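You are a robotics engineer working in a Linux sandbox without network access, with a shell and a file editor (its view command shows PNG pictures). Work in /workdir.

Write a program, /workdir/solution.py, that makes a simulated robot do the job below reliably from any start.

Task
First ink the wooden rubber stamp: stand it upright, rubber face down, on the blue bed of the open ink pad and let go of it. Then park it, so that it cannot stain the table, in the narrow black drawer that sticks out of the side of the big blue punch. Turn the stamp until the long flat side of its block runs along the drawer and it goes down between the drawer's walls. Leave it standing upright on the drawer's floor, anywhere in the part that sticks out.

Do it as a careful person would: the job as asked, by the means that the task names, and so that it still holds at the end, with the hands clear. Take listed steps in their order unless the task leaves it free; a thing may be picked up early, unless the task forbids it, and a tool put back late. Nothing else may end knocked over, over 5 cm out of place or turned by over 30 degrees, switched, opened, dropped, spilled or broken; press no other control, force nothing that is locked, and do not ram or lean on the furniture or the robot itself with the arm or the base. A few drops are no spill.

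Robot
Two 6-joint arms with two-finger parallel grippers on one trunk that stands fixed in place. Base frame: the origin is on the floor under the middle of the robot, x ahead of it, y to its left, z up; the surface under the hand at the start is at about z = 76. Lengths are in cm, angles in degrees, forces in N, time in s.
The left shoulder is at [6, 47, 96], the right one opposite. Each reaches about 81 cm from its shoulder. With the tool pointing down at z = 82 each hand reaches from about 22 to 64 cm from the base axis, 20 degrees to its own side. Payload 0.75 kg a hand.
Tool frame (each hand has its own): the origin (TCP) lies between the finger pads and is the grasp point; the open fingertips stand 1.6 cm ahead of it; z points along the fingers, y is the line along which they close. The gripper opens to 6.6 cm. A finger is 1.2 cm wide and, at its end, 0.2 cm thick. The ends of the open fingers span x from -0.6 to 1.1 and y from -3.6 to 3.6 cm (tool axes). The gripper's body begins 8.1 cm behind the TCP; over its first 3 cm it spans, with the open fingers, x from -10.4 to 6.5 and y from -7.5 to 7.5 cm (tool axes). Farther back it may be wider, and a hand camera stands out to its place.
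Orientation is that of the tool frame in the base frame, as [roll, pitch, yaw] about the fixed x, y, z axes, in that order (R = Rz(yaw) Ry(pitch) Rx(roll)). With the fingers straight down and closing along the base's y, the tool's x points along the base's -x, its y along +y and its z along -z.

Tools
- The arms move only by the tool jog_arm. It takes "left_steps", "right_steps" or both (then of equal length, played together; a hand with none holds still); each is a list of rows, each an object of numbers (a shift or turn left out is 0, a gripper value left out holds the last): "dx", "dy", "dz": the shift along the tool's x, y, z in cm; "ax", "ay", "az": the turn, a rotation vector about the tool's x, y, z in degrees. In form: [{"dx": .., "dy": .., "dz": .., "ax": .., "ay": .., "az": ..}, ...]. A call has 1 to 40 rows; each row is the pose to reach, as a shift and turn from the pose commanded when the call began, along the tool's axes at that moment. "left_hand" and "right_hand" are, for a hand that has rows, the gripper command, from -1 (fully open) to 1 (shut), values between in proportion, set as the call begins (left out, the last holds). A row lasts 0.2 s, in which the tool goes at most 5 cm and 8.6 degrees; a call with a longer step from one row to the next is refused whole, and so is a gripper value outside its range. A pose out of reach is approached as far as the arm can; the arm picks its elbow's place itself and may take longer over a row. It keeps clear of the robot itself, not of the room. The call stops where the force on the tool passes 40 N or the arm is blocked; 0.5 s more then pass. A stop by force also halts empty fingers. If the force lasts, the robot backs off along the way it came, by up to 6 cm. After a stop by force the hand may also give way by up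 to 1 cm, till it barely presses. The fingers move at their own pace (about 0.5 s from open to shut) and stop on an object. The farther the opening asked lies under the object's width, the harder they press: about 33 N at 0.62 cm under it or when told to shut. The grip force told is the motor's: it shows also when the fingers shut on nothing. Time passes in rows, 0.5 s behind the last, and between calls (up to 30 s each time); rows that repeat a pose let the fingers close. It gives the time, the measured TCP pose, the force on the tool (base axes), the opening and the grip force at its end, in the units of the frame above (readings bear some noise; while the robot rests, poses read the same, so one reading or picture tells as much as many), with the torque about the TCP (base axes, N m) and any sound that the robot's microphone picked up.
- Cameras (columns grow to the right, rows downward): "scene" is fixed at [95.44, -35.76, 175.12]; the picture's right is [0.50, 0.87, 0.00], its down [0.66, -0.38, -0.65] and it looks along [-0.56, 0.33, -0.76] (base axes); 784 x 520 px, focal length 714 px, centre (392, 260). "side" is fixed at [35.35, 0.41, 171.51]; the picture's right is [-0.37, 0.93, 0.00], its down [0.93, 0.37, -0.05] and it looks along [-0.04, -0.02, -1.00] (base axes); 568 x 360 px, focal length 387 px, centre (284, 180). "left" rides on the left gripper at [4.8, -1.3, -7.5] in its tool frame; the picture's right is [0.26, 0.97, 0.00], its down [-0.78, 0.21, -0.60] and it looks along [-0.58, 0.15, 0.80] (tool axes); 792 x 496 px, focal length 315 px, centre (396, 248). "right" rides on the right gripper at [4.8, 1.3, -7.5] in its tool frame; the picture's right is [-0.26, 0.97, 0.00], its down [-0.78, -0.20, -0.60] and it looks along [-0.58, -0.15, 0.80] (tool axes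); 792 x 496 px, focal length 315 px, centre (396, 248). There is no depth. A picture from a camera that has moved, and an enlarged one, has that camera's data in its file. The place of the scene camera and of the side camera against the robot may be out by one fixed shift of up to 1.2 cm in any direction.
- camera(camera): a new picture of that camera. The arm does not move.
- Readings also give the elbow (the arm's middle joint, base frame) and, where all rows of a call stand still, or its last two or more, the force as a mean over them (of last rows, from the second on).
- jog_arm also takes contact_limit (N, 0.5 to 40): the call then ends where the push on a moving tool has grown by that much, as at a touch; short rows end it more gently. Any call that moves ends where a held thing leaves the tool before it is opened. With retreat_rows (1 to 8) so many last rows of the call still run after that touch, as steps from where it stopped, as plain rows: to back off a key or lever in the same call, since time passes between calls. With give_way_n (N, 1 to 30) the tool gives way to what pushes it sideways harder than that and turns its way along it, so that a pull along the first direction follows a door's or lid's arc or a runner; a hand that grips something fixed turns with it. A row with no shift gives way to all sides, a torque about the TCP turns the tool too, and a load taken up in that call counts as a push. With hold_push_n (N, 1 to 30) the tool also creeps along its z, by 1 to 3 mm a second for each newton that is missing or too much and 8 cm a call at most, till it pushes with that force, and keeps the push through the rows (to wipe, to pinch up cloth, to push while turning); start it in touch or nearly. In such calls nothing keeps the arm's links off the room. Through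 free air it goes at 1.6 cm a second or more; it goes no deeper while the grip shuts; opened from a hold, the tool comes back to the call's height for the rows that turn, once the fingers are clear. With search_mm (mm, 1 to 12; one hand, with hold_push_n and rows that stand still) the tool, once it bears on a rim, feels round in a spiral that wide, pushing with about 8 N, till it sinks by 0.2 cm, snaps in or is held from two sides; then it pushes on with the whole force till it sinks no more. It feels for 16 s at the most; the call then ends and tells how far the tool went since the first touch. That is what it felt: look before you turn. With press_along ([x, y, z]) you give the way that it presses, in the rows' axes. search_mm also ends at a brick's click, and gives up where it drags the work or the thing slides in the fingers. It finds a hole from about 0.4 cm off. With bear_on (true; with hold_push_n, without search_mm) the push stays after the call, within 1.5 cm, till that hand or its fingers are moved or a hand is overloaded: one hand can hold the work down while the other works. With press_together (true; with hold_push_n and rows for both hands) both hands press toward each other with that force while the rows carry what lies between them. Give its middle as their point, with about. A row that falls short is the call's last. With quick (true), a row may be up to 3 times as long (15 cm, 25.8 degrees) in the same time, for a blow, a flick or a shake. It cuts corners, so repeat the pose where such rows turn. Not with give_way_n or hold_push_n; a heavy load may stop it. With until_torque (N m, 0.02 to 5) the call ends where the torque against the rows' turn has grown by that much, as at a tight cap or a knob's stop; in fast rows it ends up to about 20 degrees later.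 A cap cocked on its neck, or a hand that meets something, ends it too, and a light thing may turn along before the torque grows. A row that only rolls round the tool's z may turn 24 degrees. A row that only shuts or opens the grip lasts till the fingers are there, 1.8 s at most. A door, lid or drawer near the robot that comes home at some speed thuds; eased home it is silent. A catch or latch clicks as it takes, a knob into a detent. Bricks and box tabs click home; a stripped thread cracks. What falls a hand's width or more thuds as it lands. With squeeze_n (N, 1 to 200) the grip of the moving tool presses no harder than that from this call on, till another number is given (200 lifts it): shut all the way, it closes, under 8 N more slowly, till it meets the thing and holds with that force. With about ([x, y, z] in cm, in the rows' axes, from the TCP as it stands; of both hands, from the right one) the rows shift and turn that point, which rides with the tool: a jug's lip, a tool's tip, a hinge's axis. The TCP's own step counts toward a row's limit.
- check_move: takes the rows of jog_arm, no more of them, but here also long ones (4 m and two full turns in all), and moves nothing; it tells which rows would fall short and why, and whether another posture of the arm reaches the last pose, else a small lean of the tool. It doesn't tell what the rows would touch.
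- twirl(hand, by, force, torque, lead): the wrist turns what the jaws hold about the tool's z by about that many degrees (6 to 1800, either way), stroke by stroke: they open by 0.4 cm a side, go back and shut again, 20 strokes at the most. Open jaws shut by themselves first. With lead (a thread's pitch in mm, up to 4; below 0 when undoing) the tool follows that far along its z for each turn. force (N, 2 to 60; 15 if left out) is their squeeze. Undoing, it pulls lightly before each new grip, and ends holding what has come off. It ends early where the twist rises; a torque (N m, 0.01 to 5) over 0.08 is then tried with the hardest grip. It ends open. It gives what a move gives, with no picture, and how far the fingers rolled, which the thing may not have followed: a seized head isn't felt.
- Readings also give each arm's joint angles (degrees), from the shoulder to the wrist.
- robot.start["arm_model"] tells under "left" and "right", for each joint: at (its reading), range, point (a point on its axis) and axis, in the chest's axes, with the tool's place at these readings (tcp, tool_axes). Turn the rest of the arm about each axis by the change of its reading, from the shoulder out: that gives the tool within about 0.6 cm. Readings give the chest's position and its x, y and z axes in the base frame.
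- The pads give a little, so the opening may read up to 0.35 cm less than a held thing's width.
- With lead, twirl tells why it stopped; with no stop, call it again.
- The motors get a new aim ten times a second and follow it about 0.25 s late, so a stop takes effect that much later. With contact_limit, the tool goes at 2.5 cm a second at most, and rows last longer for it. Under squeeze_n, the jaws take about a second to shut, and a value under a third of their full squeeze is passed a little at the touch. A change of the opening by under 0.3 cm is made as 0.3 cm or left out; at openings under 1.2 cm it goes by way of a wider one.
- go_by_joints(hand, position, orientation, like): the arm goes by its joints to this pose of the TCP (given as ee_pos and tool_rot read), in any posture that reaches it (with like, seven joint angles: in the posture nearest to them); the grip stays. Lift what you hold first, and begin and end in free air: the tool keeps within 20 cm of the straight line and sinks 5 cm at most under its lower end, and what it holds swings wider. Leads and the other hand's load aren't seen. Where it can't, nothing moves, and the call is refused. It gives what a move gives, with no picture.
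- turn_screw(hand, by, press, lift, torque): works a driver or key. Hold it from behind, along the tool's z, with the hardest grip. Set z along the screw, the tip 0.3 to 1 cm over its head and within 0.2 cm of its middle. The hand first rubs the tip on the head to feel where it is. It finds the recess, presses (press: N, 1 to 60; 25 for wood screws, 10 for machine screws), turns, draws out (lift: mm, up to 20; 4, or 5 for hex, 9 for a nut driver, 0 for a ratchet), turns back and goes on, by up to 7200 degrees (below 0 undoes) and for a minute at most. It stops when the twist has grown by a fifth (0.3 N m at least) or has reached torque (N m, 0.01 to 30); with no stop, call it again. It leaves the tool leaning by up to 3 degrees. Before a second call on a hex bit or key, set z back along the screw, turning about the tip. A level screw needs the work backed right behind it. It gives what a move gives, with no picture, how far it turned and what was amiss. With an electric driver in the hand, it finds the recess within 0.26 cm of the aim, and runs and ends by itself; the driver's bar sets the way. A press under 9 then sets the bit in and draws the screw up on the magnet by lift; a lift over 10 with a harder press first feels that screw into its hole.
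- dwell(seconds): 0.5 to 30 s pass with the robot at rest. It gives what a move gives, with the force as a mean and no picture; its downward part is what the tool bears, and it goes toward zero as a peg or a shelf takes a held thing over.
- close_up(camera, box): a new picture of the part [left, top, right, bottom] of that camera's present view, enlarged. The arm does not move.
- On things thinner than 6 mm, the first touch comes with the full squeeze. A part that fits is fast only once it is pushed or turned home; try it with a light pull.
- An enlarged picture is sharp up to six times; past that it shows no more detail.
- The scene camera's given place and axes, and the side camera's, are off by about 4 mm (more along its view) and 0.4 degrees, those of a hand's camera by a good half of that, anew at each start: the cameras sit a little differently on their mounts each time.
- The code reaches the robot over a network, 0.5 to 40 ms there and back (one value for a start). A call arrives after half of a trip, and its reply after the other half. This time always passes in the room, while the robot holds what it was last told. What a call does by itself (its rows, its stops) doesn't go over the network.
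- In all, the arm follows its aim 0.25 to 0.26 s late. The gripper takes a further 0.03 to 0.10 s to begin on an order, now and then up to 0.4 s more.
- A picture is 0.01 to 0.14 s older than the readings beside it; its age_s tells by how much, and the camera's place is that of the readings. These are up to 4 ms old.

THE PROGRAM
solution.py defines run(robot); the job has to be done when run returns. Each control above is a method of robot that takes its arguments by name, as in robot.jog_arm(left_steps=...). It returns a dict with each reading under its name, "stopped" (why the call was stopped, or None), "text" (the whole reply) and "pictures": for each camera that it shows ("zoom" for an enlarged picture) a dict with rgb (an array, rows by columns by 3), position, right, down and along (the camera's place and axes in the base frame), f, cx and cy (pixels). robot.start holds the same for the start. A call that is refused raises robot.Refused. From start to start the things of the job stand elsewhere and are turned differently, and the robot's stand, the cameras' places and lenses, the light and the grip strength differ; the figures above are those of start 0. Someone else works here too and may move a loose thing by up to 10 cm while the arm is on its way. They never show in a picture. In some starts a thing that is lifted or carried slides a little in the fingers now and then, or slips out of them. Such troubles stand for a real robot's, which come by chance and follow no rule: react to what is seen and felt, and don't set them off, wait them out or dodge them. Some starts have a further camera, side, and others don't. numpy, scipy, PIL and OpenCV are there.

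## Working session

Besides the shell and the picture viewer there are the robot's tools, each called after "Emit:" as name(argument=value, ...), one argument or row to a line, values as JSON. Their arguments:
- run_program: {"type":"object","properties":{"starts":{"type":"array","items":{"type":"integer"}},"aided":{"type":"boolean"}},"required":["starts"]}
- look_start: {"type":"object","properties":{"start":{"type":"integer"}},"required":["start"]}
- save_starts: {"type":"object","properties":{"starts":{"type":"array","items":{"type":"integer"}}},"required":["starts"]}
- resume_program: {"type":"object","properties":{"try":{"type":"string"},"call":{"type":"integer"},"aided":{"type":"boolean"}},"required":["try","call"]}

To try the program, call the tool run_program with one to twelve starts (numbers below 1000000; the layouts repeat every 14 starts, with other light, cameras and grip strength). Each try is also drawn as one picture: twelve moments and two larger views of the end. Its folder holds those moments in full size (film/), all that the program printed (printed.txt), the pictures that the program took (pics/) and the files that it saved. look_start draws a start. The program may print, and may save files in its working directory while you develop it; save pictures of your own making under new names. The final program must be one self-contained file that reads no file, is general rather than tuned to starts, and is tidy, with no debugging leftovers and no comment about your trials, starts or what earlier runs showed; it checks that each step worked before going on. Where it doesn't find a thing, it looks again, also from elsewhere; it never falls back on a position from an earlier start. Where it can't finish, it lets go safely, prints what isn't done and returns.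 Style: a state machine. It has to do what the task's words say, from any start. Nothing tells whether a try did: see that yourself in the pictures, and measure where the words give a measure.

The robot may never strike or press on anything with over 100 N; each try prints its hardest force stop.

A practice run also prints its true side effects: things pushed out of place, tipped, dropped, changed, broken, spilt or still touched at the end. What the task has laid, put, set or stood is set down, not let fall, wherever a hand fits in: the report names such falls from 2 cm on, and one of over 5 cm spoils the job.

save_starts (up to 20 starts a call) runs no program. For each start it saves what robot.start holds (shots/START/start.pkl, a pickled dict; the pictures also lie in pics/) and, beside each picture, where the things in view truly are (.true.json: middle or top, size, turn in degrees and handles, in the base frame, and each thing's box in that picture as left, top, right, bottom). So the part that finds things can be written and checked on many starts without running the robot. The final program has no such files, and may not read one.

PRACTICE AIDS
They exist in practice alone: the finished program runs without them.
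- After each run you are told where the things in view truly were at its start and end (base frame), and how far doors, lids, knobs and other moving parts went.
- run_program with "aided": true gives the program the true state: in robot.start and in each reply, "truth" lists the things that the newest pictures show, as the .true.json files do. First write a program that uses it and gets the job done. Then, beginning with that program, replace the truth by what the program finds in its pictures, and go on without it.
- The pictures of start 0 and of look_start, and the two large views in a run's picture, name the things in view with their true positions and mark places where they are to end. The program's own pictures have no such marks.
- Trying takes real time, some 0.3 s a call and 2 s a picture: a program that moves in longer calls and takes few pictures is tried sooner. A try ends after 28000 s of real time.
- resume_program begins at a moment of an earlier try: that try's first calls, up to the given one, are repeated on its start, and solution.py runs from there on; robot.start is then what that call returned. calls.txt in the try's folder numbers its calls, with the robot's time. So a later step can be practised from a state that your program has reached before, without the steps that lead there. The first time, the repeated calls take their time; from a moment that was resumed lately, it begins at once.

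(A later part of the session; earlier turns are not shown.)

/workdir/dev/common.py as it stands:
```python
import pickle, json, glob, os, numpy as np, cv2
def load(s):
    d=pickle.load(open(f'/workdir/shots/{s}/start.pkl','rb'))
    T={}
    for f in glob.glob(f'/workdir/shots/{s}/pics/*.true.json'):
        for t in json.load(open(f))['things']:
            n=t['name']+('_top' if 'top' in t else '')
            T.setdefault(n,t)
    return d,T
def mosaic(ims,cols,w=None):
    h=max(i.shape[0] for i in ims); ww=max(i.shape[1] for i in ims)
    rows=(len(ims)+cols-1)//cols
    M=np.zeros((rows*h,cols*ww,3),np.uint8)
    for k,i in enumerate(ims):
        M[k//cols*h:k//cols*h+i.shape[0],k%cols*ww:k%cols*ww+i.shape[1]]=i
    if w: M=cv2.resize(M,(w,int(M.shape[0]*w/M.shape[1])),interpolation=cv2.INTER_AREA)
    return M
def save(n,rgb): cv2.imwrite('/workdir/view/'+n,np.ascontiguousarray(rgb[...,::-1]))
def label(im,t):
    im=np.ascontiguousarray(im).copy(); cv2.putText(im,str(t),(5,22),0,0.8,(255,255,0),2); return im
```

View /workdir/view/scenes0.png

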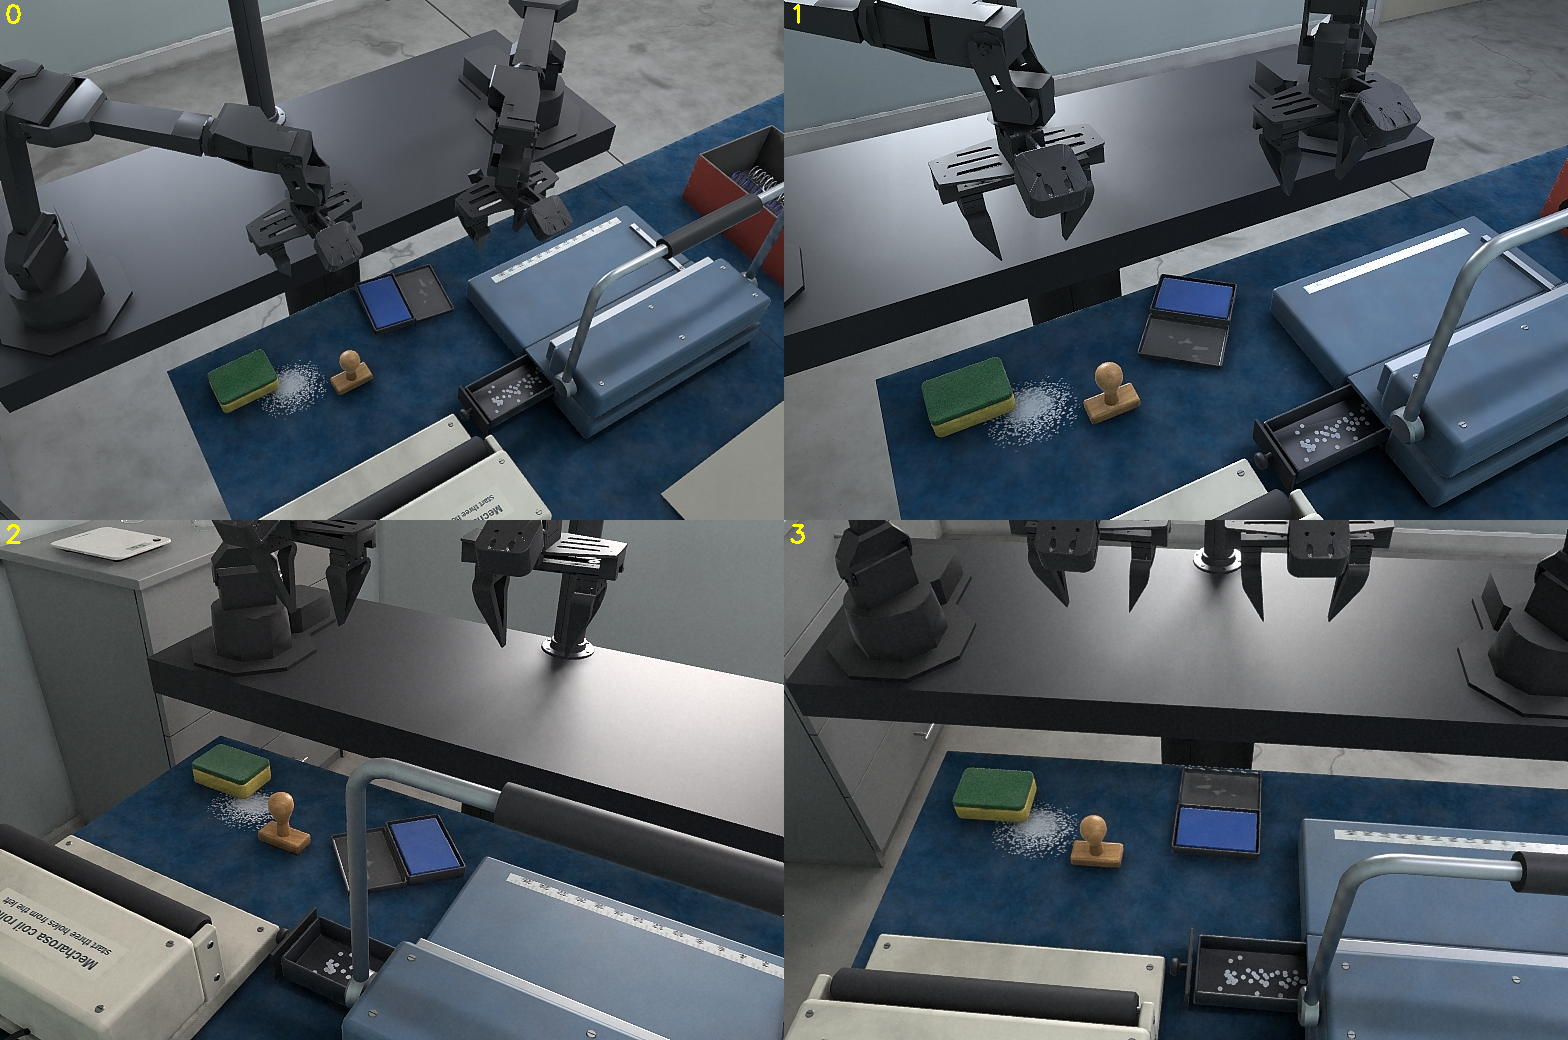

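View /workdir/view/scenes4.png

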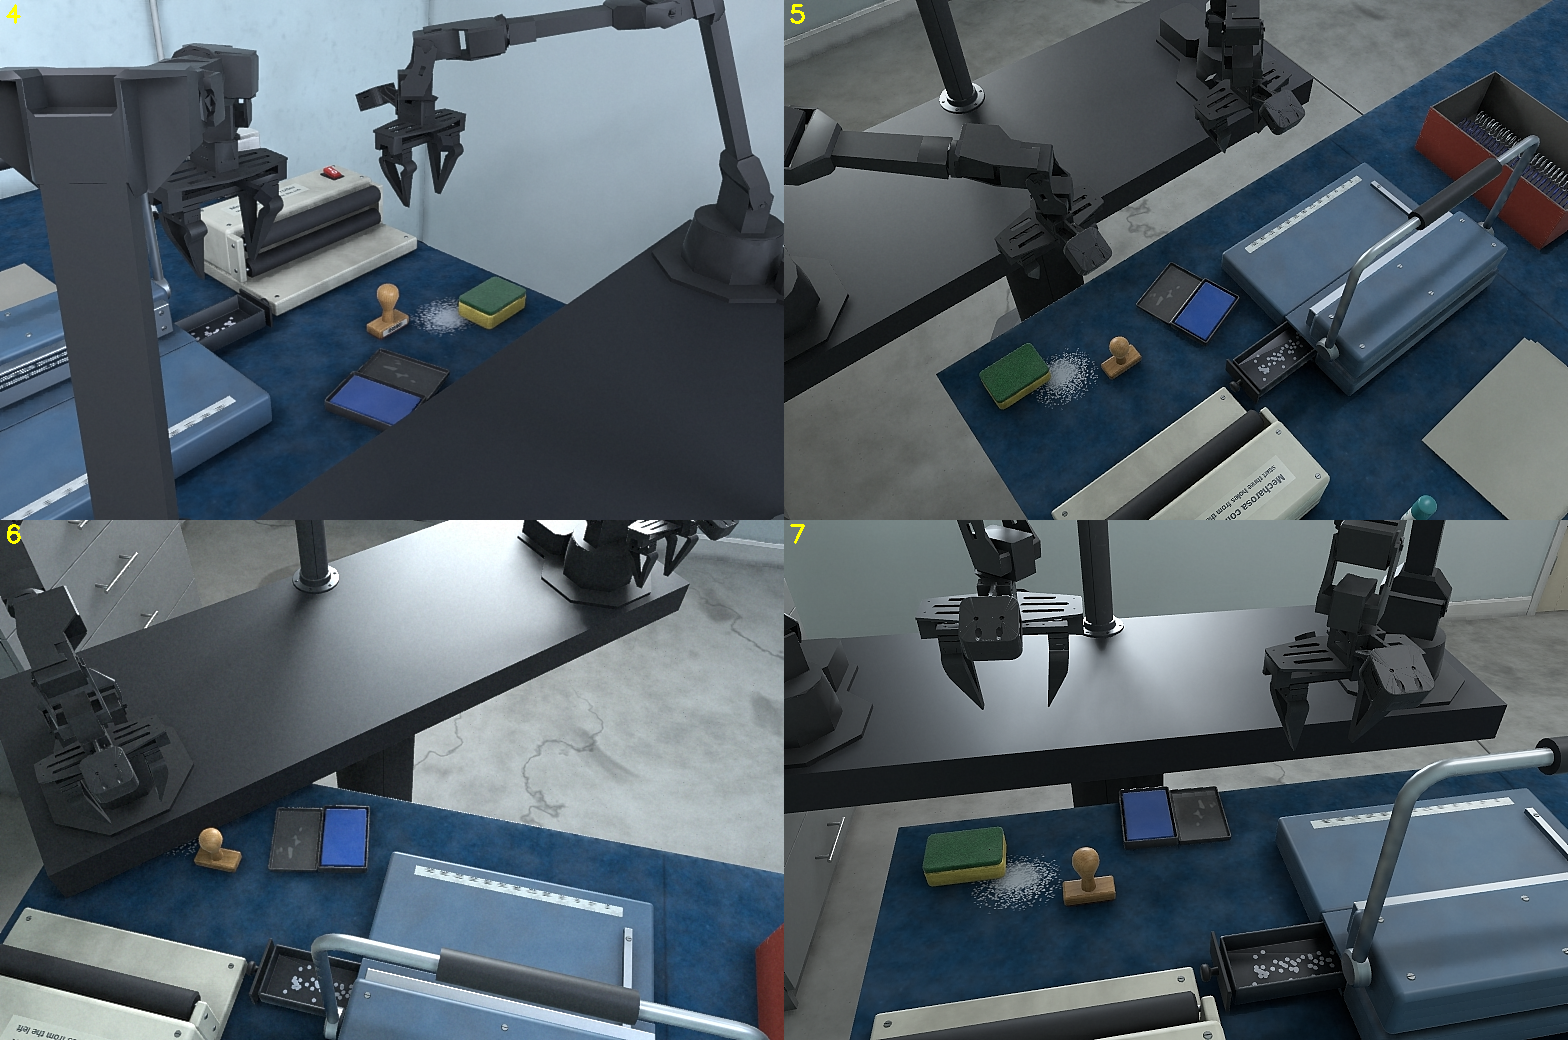

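View /workdir/view/scenes8.png

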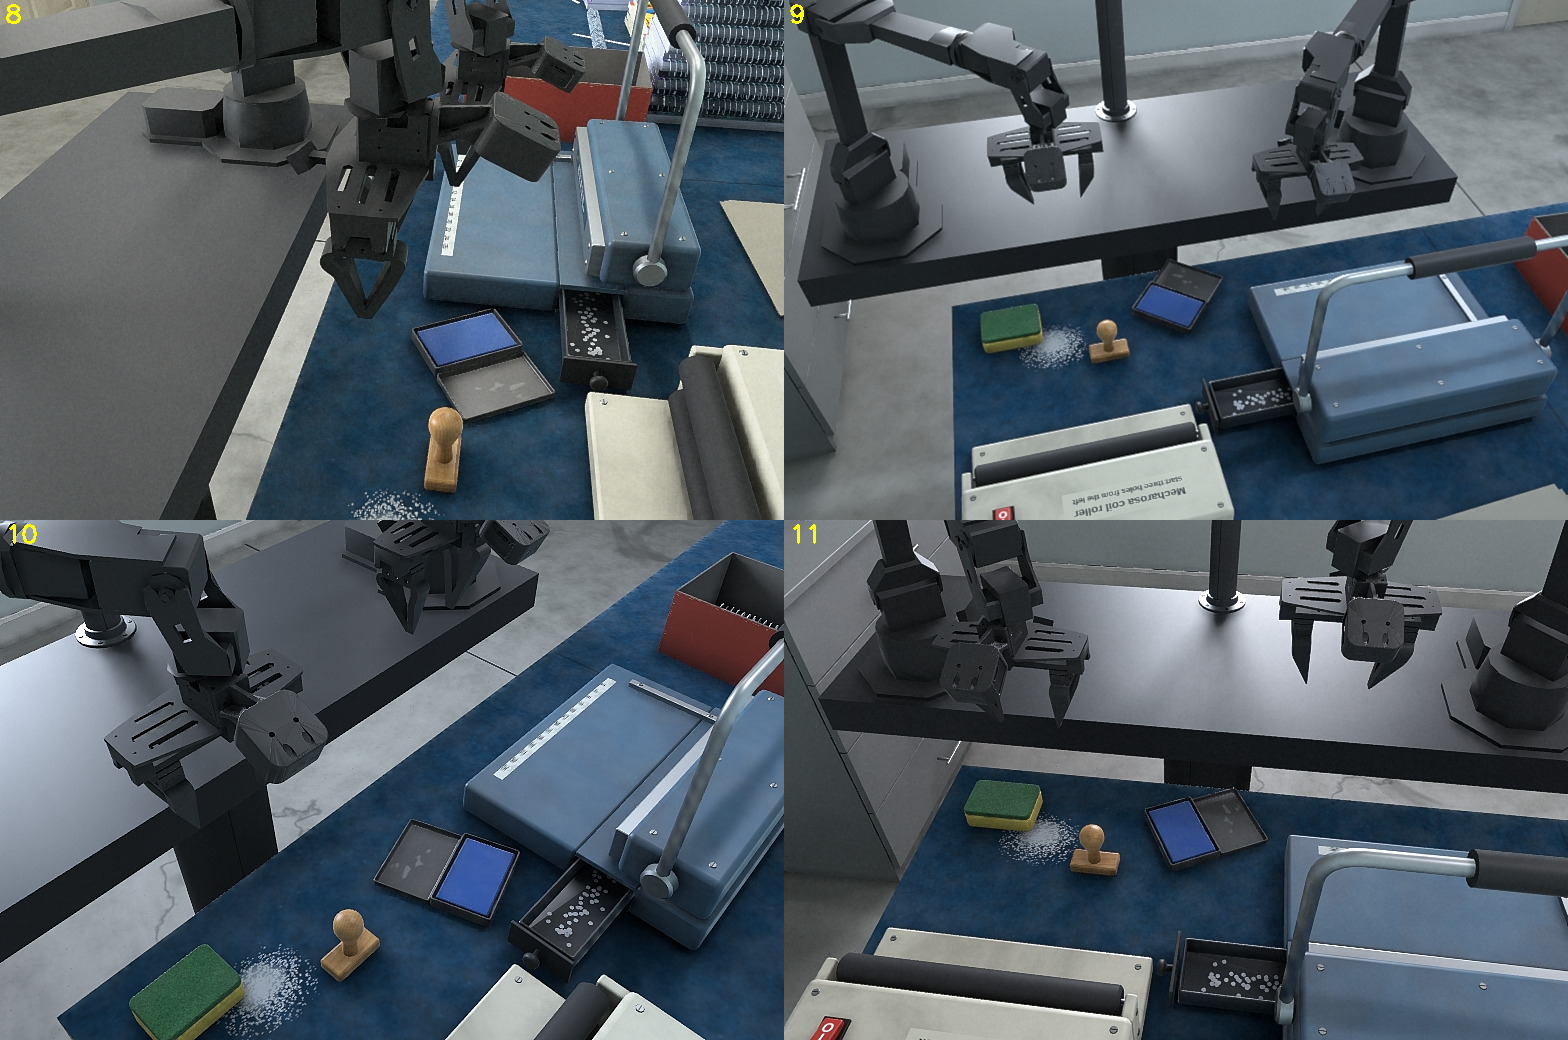

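View /workdir/view/scenes12.png

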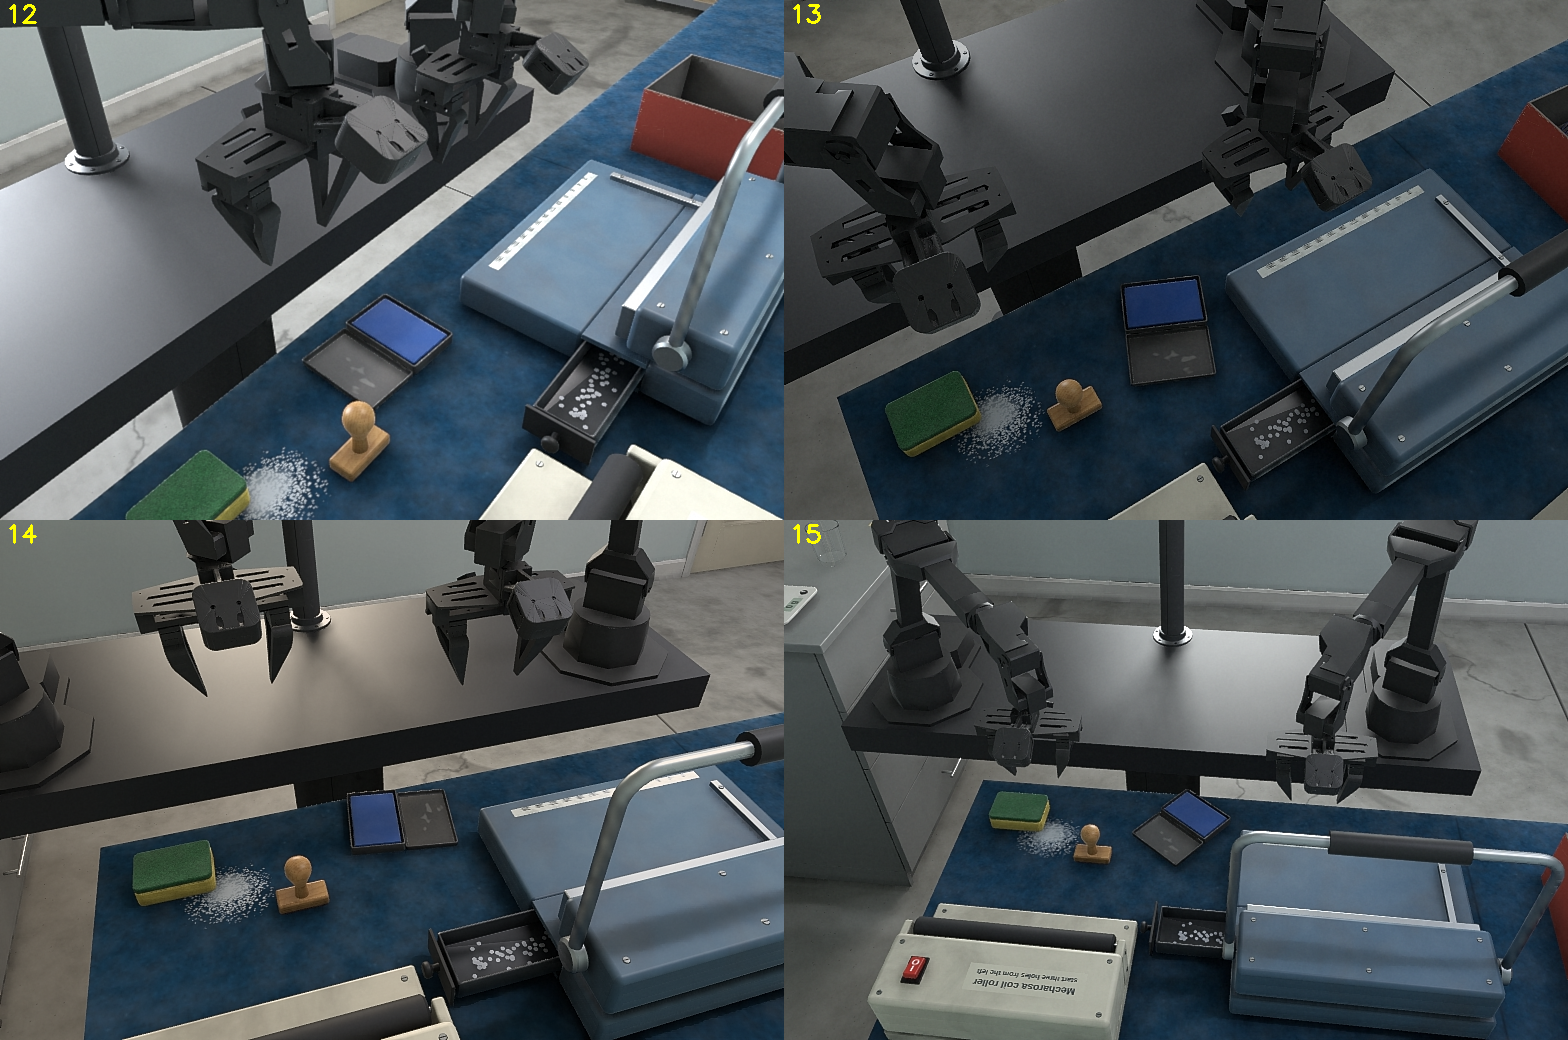

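```bash
cd /workdir/dev; python3 -c "
from common import *
ims=[];r=[]
for s in range(20):
    d,T=load(s)
    p=d['pictures']['side']
    print(s,p['position'],p['along'],p['f'],p['rgb'].shape)
    ims.append(label(p['rgb'],s)); r.append(label(d['pictures']['right']['rgb'],s))
save('sides.png',mosaic(ims[:12],3))
save('rights.png',mosaic(r[:12],3,1800))
d,T=load(6); print(d['text']); print(d['arm_model'])
save('s6.png',mosaic([p['rgb'] for p in d['pictures'].values()],2))
"
```

```text
0 [ 35.35   0.41 171.51] [-0.0427 -0.0171 -0.9989] 386.7 (360, 568, 3)
1 [ 19.51  18.47 171.98] [ 0.1386 -0.1641 -0.9767] 494.5 (360, 568, 3)
2 [ 41.98   1.69 170.53] [-0.118  -0.0604 -0.9912] 464.3 (360, 568, 3)
3 [ 34.64  26.63 168.92] [-0.0285 -0.3676 -0.9295] 494.5 (360, 568, 3)
4 [  2.83  10.6  169.16] [ 0.3326 -0.0942 -0.9383] 436.0 (360, 568, 3)
5 [ 32.69   8.55 170.08] [ 0.059  -0.0629 -0.9963] 494.5 (360, 568, 3)
6 [ 57.14  12.24 181.67] [-0.3728 -0.1634 -0.9134] 446.8 (360, 568, 3)
7 [ 28.09  25.96 172.62] [ 0.0156 -0.2544 -0.967 ] 494.5 (360, 568, 3)
8 [ 51.53  -4.5  166.91] [-0.2384  0.0965 -0.9664] 494.5 (360, 568, 3)
9 [ 71.51  12.48 199.71] [-0.3293 -0.137  -0.9342] 494.5 (360, 568, 3)
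10 [ 61.15  12.97 167.81] [-0.2821 -0.1877 -0.9408] 483.0 (360, 568, 3)
11 [ 17.18  -3.46 169.85] [ 0.2034  0.0333 -0.9785] 405.6 (360, 568, 3)
12 [ 42.01   3.45 170.43] [-0.1324 -0.0234 -0.9909] 412.7 (360, 568, 3)
13 [ 17.98  27.52 169.66] [ 0.1935 -0.3055 -0.9323] 494.5 (360, 568, 3)
14 [ 16.11  13.11 170.88] [ 0.1799 -0.147  -0.9726] 494.5 (360, 568, 3)
15 [ 11.13   5.59 171.11] [ 0.2438  0.0073 -0.9698] 389.6 (360, 568, 3)
16 [  7.53  -1.37 166.94] [ 0.3237 -0.0277 -0.9458] 416.1 (360, 568, 3)
17 [ 12.85   6.37 167.94] [ 0.263  -0.066  -0.9625] 450.9 (360, 568, 3)
18 [ 3.6800e+00 -8.0000e-02  1.6673e+02] [ 0.3458  0.0256 -0.9379] 384.4 (360, 568, 3)
19 [ 28.38  -5.94 166.91] [ 0.1096  0.147  -0.983 ] 438.8 (360, 568, 3)
time_s: 0.0
left_ee_pos: [18.78, 47.03, 91.47]
left_tool_rot: [179.9, 11.2, -180.0]
left_force: [-0.2, -1.1, -0.1]
left_ft_torque: [-0.03, 0.06, 0.0]
left_opening: 6.6
left_grasp_force: 0.0
left_joint angles: [0.1, -52.0, 0.0, 157.6, -0.2, 63.2, 0.2]
left_elbow: [-14.01, 46.99, 119.2]
right_ee_pos: [18.75, -47.01, 91.31]
right_tool_rot: [-179.9, 10.4, -180.0]
right_force: [-0.2, -0.2, 0.8]
right_ft_torque: [0.03, 0.03, -0.01]
right_opening: 6.6
right_grasp_force: 0.2
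right_joint angles: [0.1, -51.1, 0.0, 157.6, -0.1, 63.1, 0.1]
right_elbow: [-13.59, -47.0, 119.5]
chest position: [-0.02, 0.08, 96.0]
chest axes: [[1.0, 0.0, 0.0002], [0.0, 1.0, -0.001], [-0.0002, 0.001, 1.0]]
{'left': {'at': [0.14, -52.03, 0.01, 157.65, -0.19, 63.2, 0.16], 'range': [[-175.0, 175.0], [-104.0, 70.0], [0.0, 0.0], [2.0, 178.0], [-175.0, 175.0], [-105.0, 126.0], [-175.0, 175.0]], 'point': [[6.01, 46.92, -4.76], [6.01, 46.91, 0.05], [6.01, 46.91, 0.05], [-13.97, 46.94, 23.2], [5.29, 46.9, 17.82], [14.92, 46.87, 15.12], [16.95, 46.91, 4.85]], 'axis': [[-0.0002, 0.001, -1.0], [0.0025, 1.0, 0.001], [0.0, 0.0, 0.0], [0.0025, 1.0, 0.001], [-0.9631, 0.0021, 0.2693], [0.0033, 1.0, 0.0042], [-0.1939, -0.0034, 0.981]], 'slides': [False, False, False, False, False, False, False], 'tcp': [18.8, 46.94, -4.47], 'tool_axes': [[-0.9809, 0.0006, -0.1947], [-0.0001, 1.0, 0.0035], [0.1947, 0.0034, -0.9809]]}, 'right': {'at': [0.14, -51.15, 0.0, 157.61, -0.13, 63.15, 0.12], 'range': [[-175.0, 175.0], [-104.0, 70.0], [0.0, 0.0], [2.0, 178.0], [-175.0, 175.0], [-105.0, 126.0], [-175.0, 175.0]], 'point': [[6.01, -47.08, -4.85], [6.01, -47.09, -0.05], [6.01, -47.09, -0.05], [-13.61, -47.16, 23.41], [5.57, -47.11, 17.74], [15.16, -47.08, 14.91], [17.05, -47.09, 4.6]], 'axis': [[0.0002, -0.001, 1.0], [-0.0024, 1.0, 0.001], [0.0, 0.0, 0.0], [-0.0024, 1.0, 0.001], [0.959, 0.0026, -0.2835], [-0.0031, 1.0, -0.0012], [0.1802, -0.0006, -0.9836]], 'slides': [False, False, False, False, False, False, False], 'tcp': [18.77, -47.09, -4.74], 'tool_axes': [[-0.9835, -0.0003, -0.181], [-0.0002, 1.0, -0.0006], [0.181, -0.0006, -0.9835]]}}
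```

View /workdir/view/sides.png

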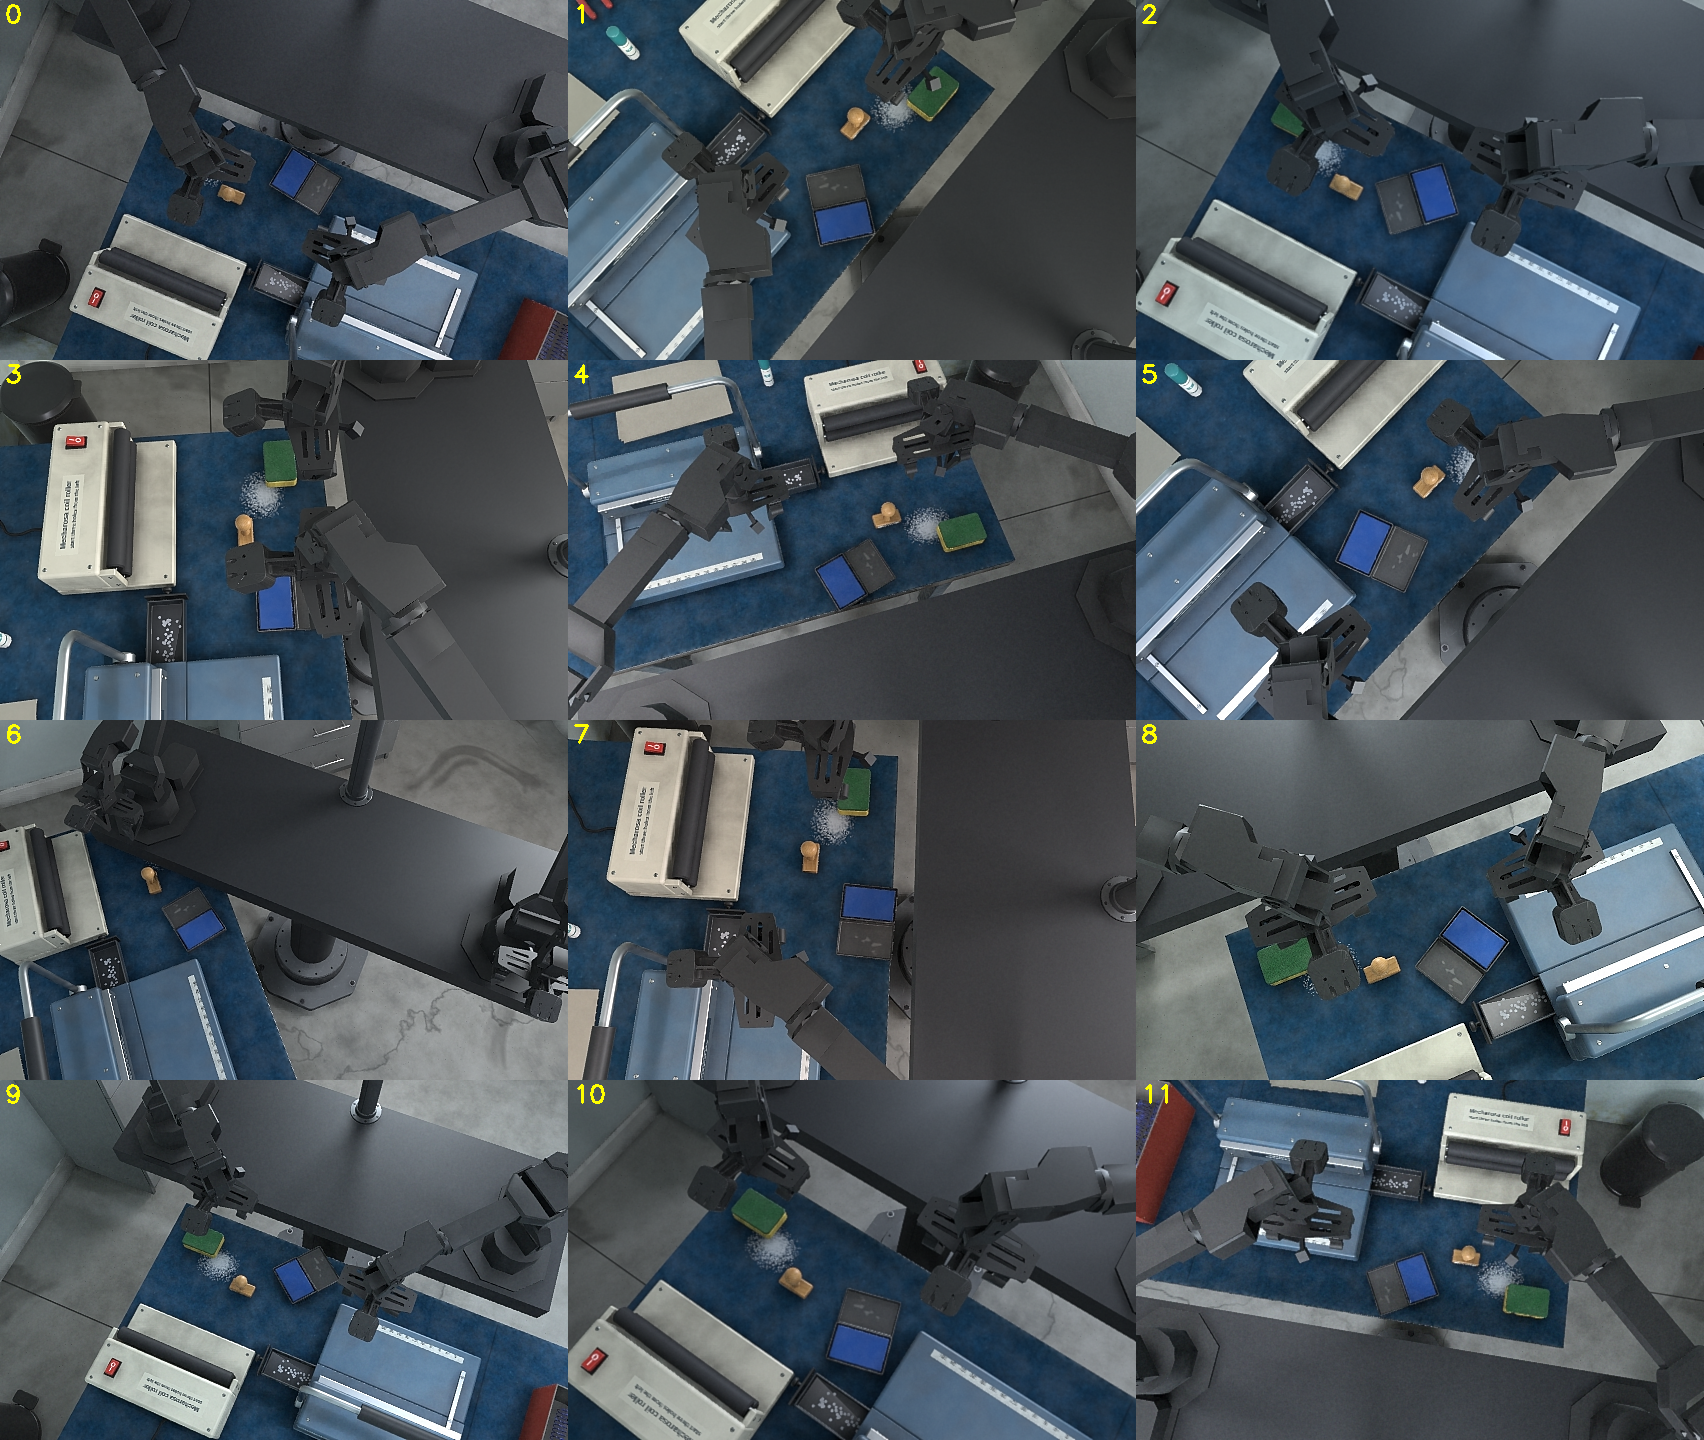

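View /workdir/view/rights.png

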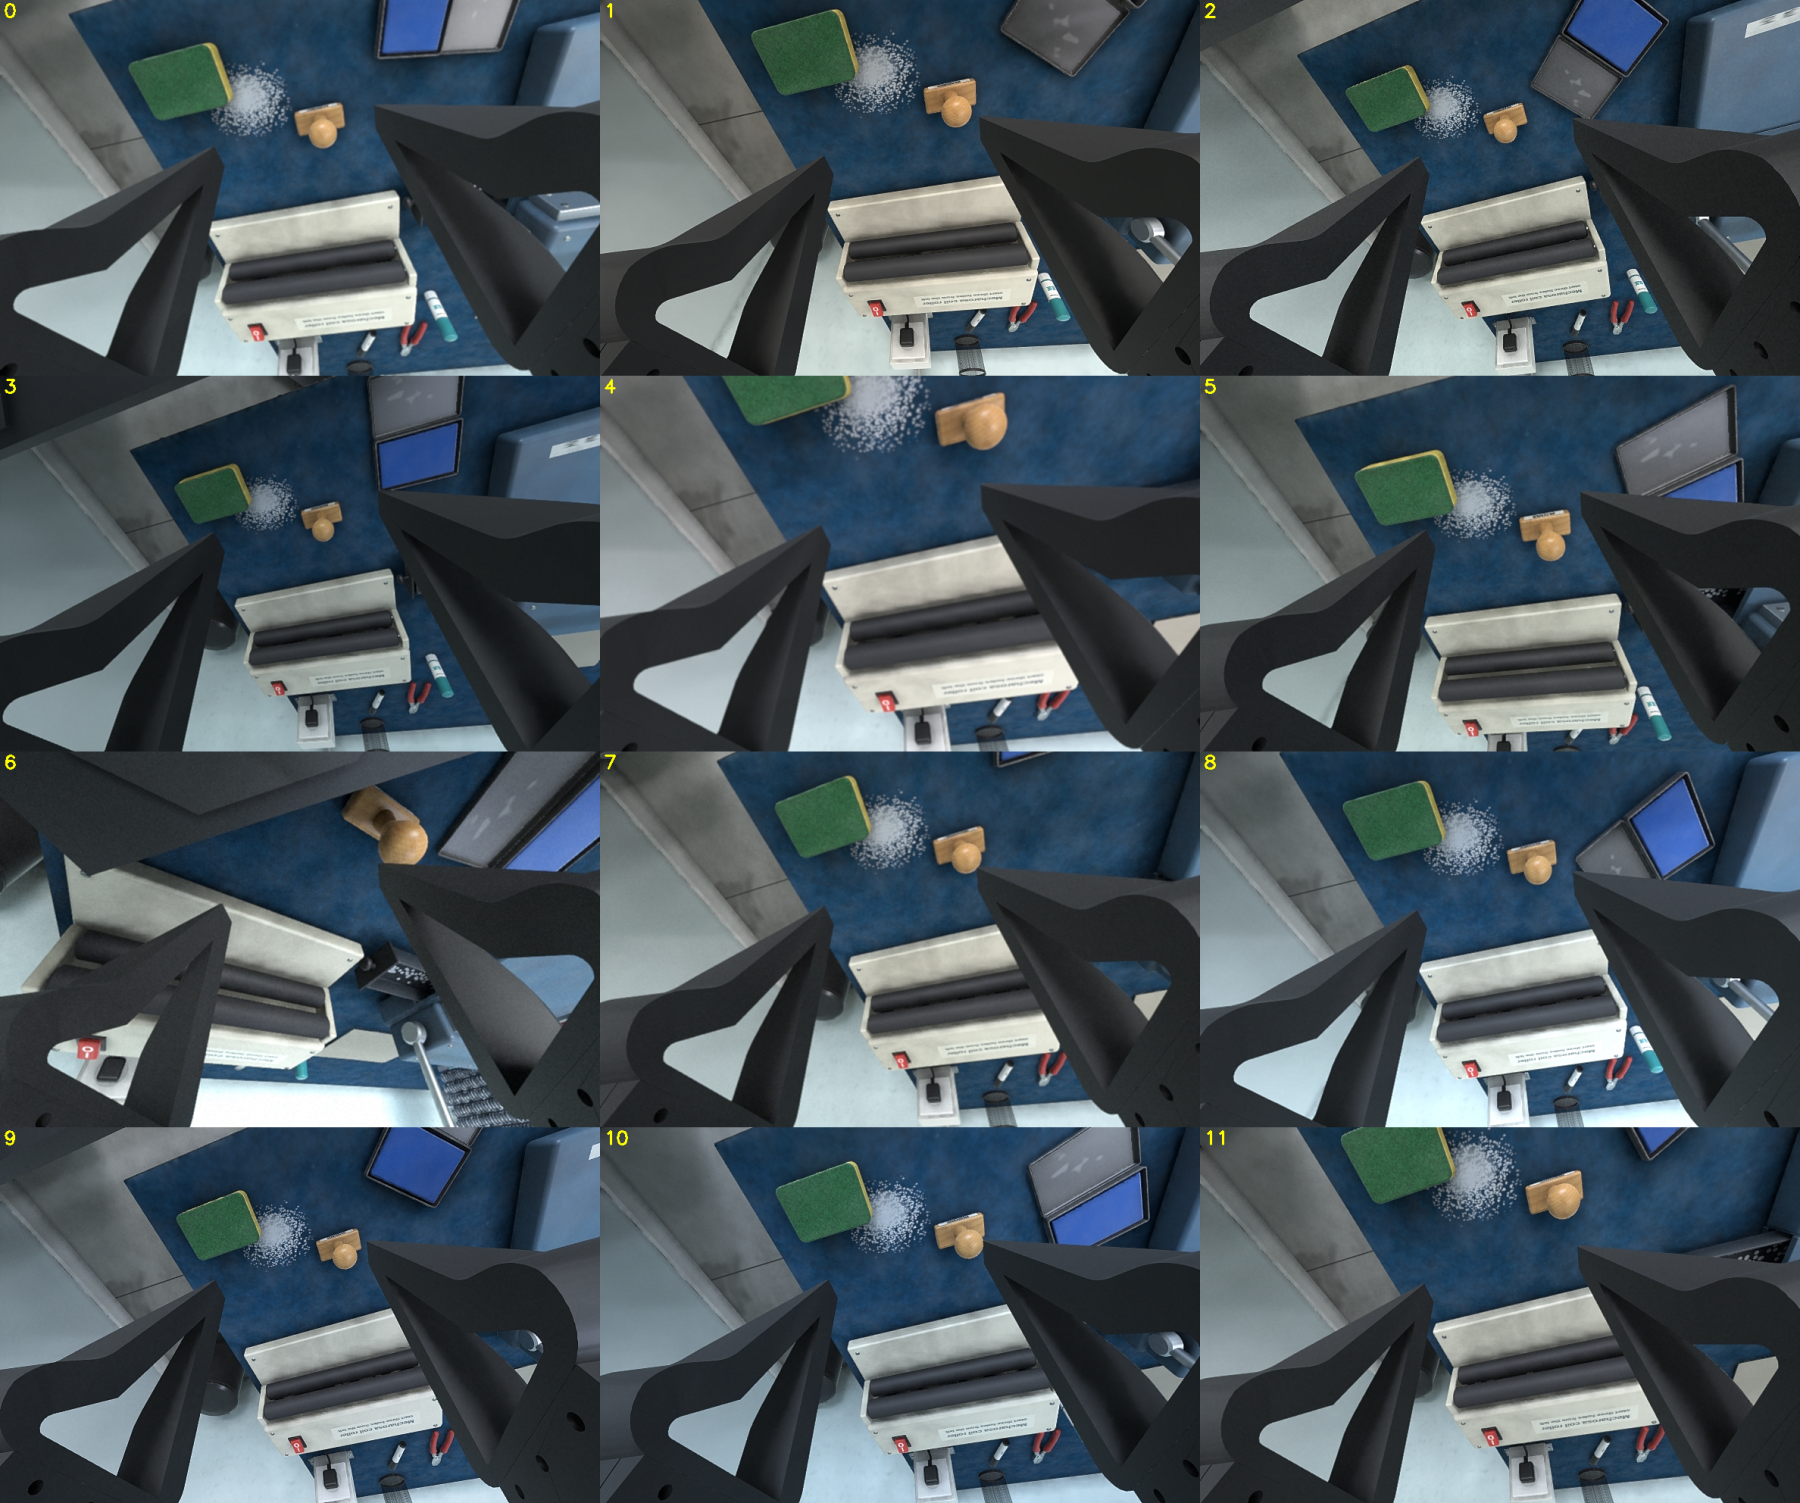

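View /workdir/view/s6.png

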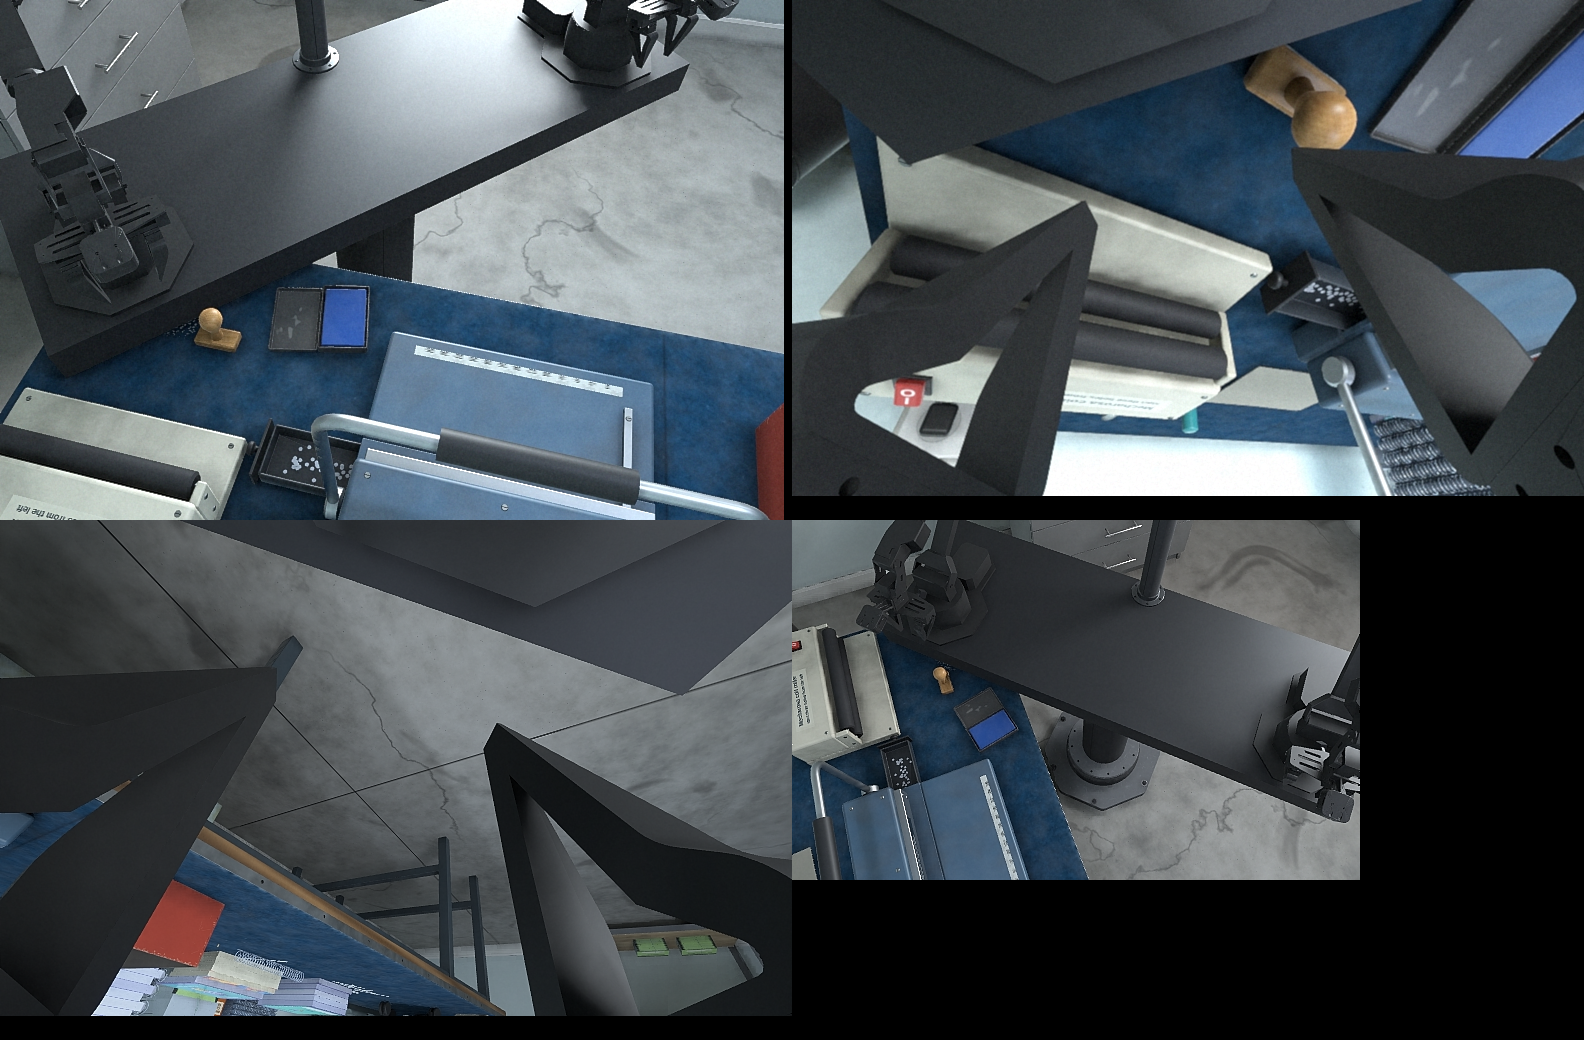

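```bash
cd /workdir; cat > dev/probe_base.py <<'E'
import numpy as np, pickle, time, cv2
from scipy.spatial.transform import Rotation as Rot
LOG=[]
def pose(r,h): return np.array(r[h+'_ee_pos'],float), Rot.from_euler('xyz',r[h+'_tool_rot'],degrees=True).as_matrix()
def down(yaw): return Rot.from_euler('z',yaw,degrees=True).as_matrix()@np.diag([-1.,1,-1])
def proj(p,X):
    d=np.asarray(X,float)-p['position']; z=d@p['along']
    return np.stack([p['cx']+p['f']*(d@p['right'])/z,p['cy']+p['f']*(d@p['down'])/z],-1)
class B:
    def __init__(s,robot): s.robot=robot; s.r=robot.start; s.truth={}; s.note('start',robot.start)
    def note(s,n,r):
        LOG.append((n,r))
        if 'right_ee_pos' in r: s.r=r
        for t in r.get('truth',[]) or []:
            s.truth[t['name']+('_top' if 'top' in t else '')]=t
        print(n,r.get('time_s'),r.get('right_ee_pos'),r.get('right_tool_rot'),'F',r.get('right_force'),'op',r.get('right_opening'),r.get('right_grasp_force'),r['stopped'],list(r['pictures']))
        return r
    def call(s,n,**k): return s.note(n,getattr(s.robot,n)(**k))
    def move(s,h,p,R,step=2.5,ang=6,hold=0,**k):
        p0,R0=pose(s.r,h); d=R0.T@(np.array(p)-p0); w=Rot.from_matrix(R0.T@R).as_rotvec(degrees=True)
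        n=int(max(1,np.ceil(np.linalg.norm(d)/step),np.ceil(np.linalg.norm(w)/ang)))
        rows=[dict(zip(('dx','dy','dz','ax','ay','az'),map(float,np.r_[d,w]*min(i+1,n)/n))) for i in range(n+hold)]
        print('  aim',np.round(p,2))
        return s.call('jog_arm',**{h+'_steps':rows},**k)
    def zoom(s,cam,X,half):
        p=s.robot.start['pictures'][cam]; c=proj(p,X); r=half*p['f']/((np.array(X)-p['position'])@p['along'])
        return s.call('close_up',camera=cam,box=[int(c[0]-r*1.3),int(c[1]-r),int(c[0]+r*1.3),int(c[1]+r)])
def dump(): pickle.dump(LOG,open('log.pkl','wb'))
E
cat dev/probe_base.py > solution.py; cat >> solution.py <<'E'
def run(robot):
    b=B(robot); T=b.truth
    try:
        S=np.array(T['rubber stamp']['centre']); P=np.array(T['ink pad_top']['top']); D=np.array([54.2,6.9,78])
        r=b.zoom('scene',S,6); print(r['text']); print({k:v for k,v in r['pictures']['zoom'].items() if k!='rgb'},r['pictures']['zoom']['rgb'].shape)
        b.zoom('scene',P,9); b.zoom('scene',D,10); b.zoom('side',D,12)
        r=b.move('left',[28,36,104],down(0)); print(r['text'])
        r=b.move('right',[S[0]-2,S[1],93],down(0)); print(r['text'])
        r=b.call('camera',camera='right'); print(r['text'])
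        b.move('right',[S[0]-2,S[1],93],down(0))
        b.move('right',[S[0],S[1],88],down(0))
        b.call('camera',camera='right')
        b.move('right',[S[0]-9,S[1],88],down(0))
        b.move('right',[S[0]-9,S[1],82],down(0))
        b.call('camera',camera='right')
        b.move('right',[S[0]-9,S[1],90],down(0))
        b.move('right',[P[0],P[1],88],down(0))
        b.call('camera',camera='right')
        b.move('right',[45,4,92],down(0))
        b.call('camera',camera='right')
        r=robot.check_move(right_steps=[dict(dx=-30,dy=20)]); print(r)
        b.move('right',[50,2,92],down(-45))
        b.call('camera',camera='right')
        b.move('right',[53,3,92],down(-90))
        b.call('camera',camera='right')
        b.call('camera',camera='scene')
        b.call('camera',camera='side')
    finally: dump()
E
```

```text
(no output)
```

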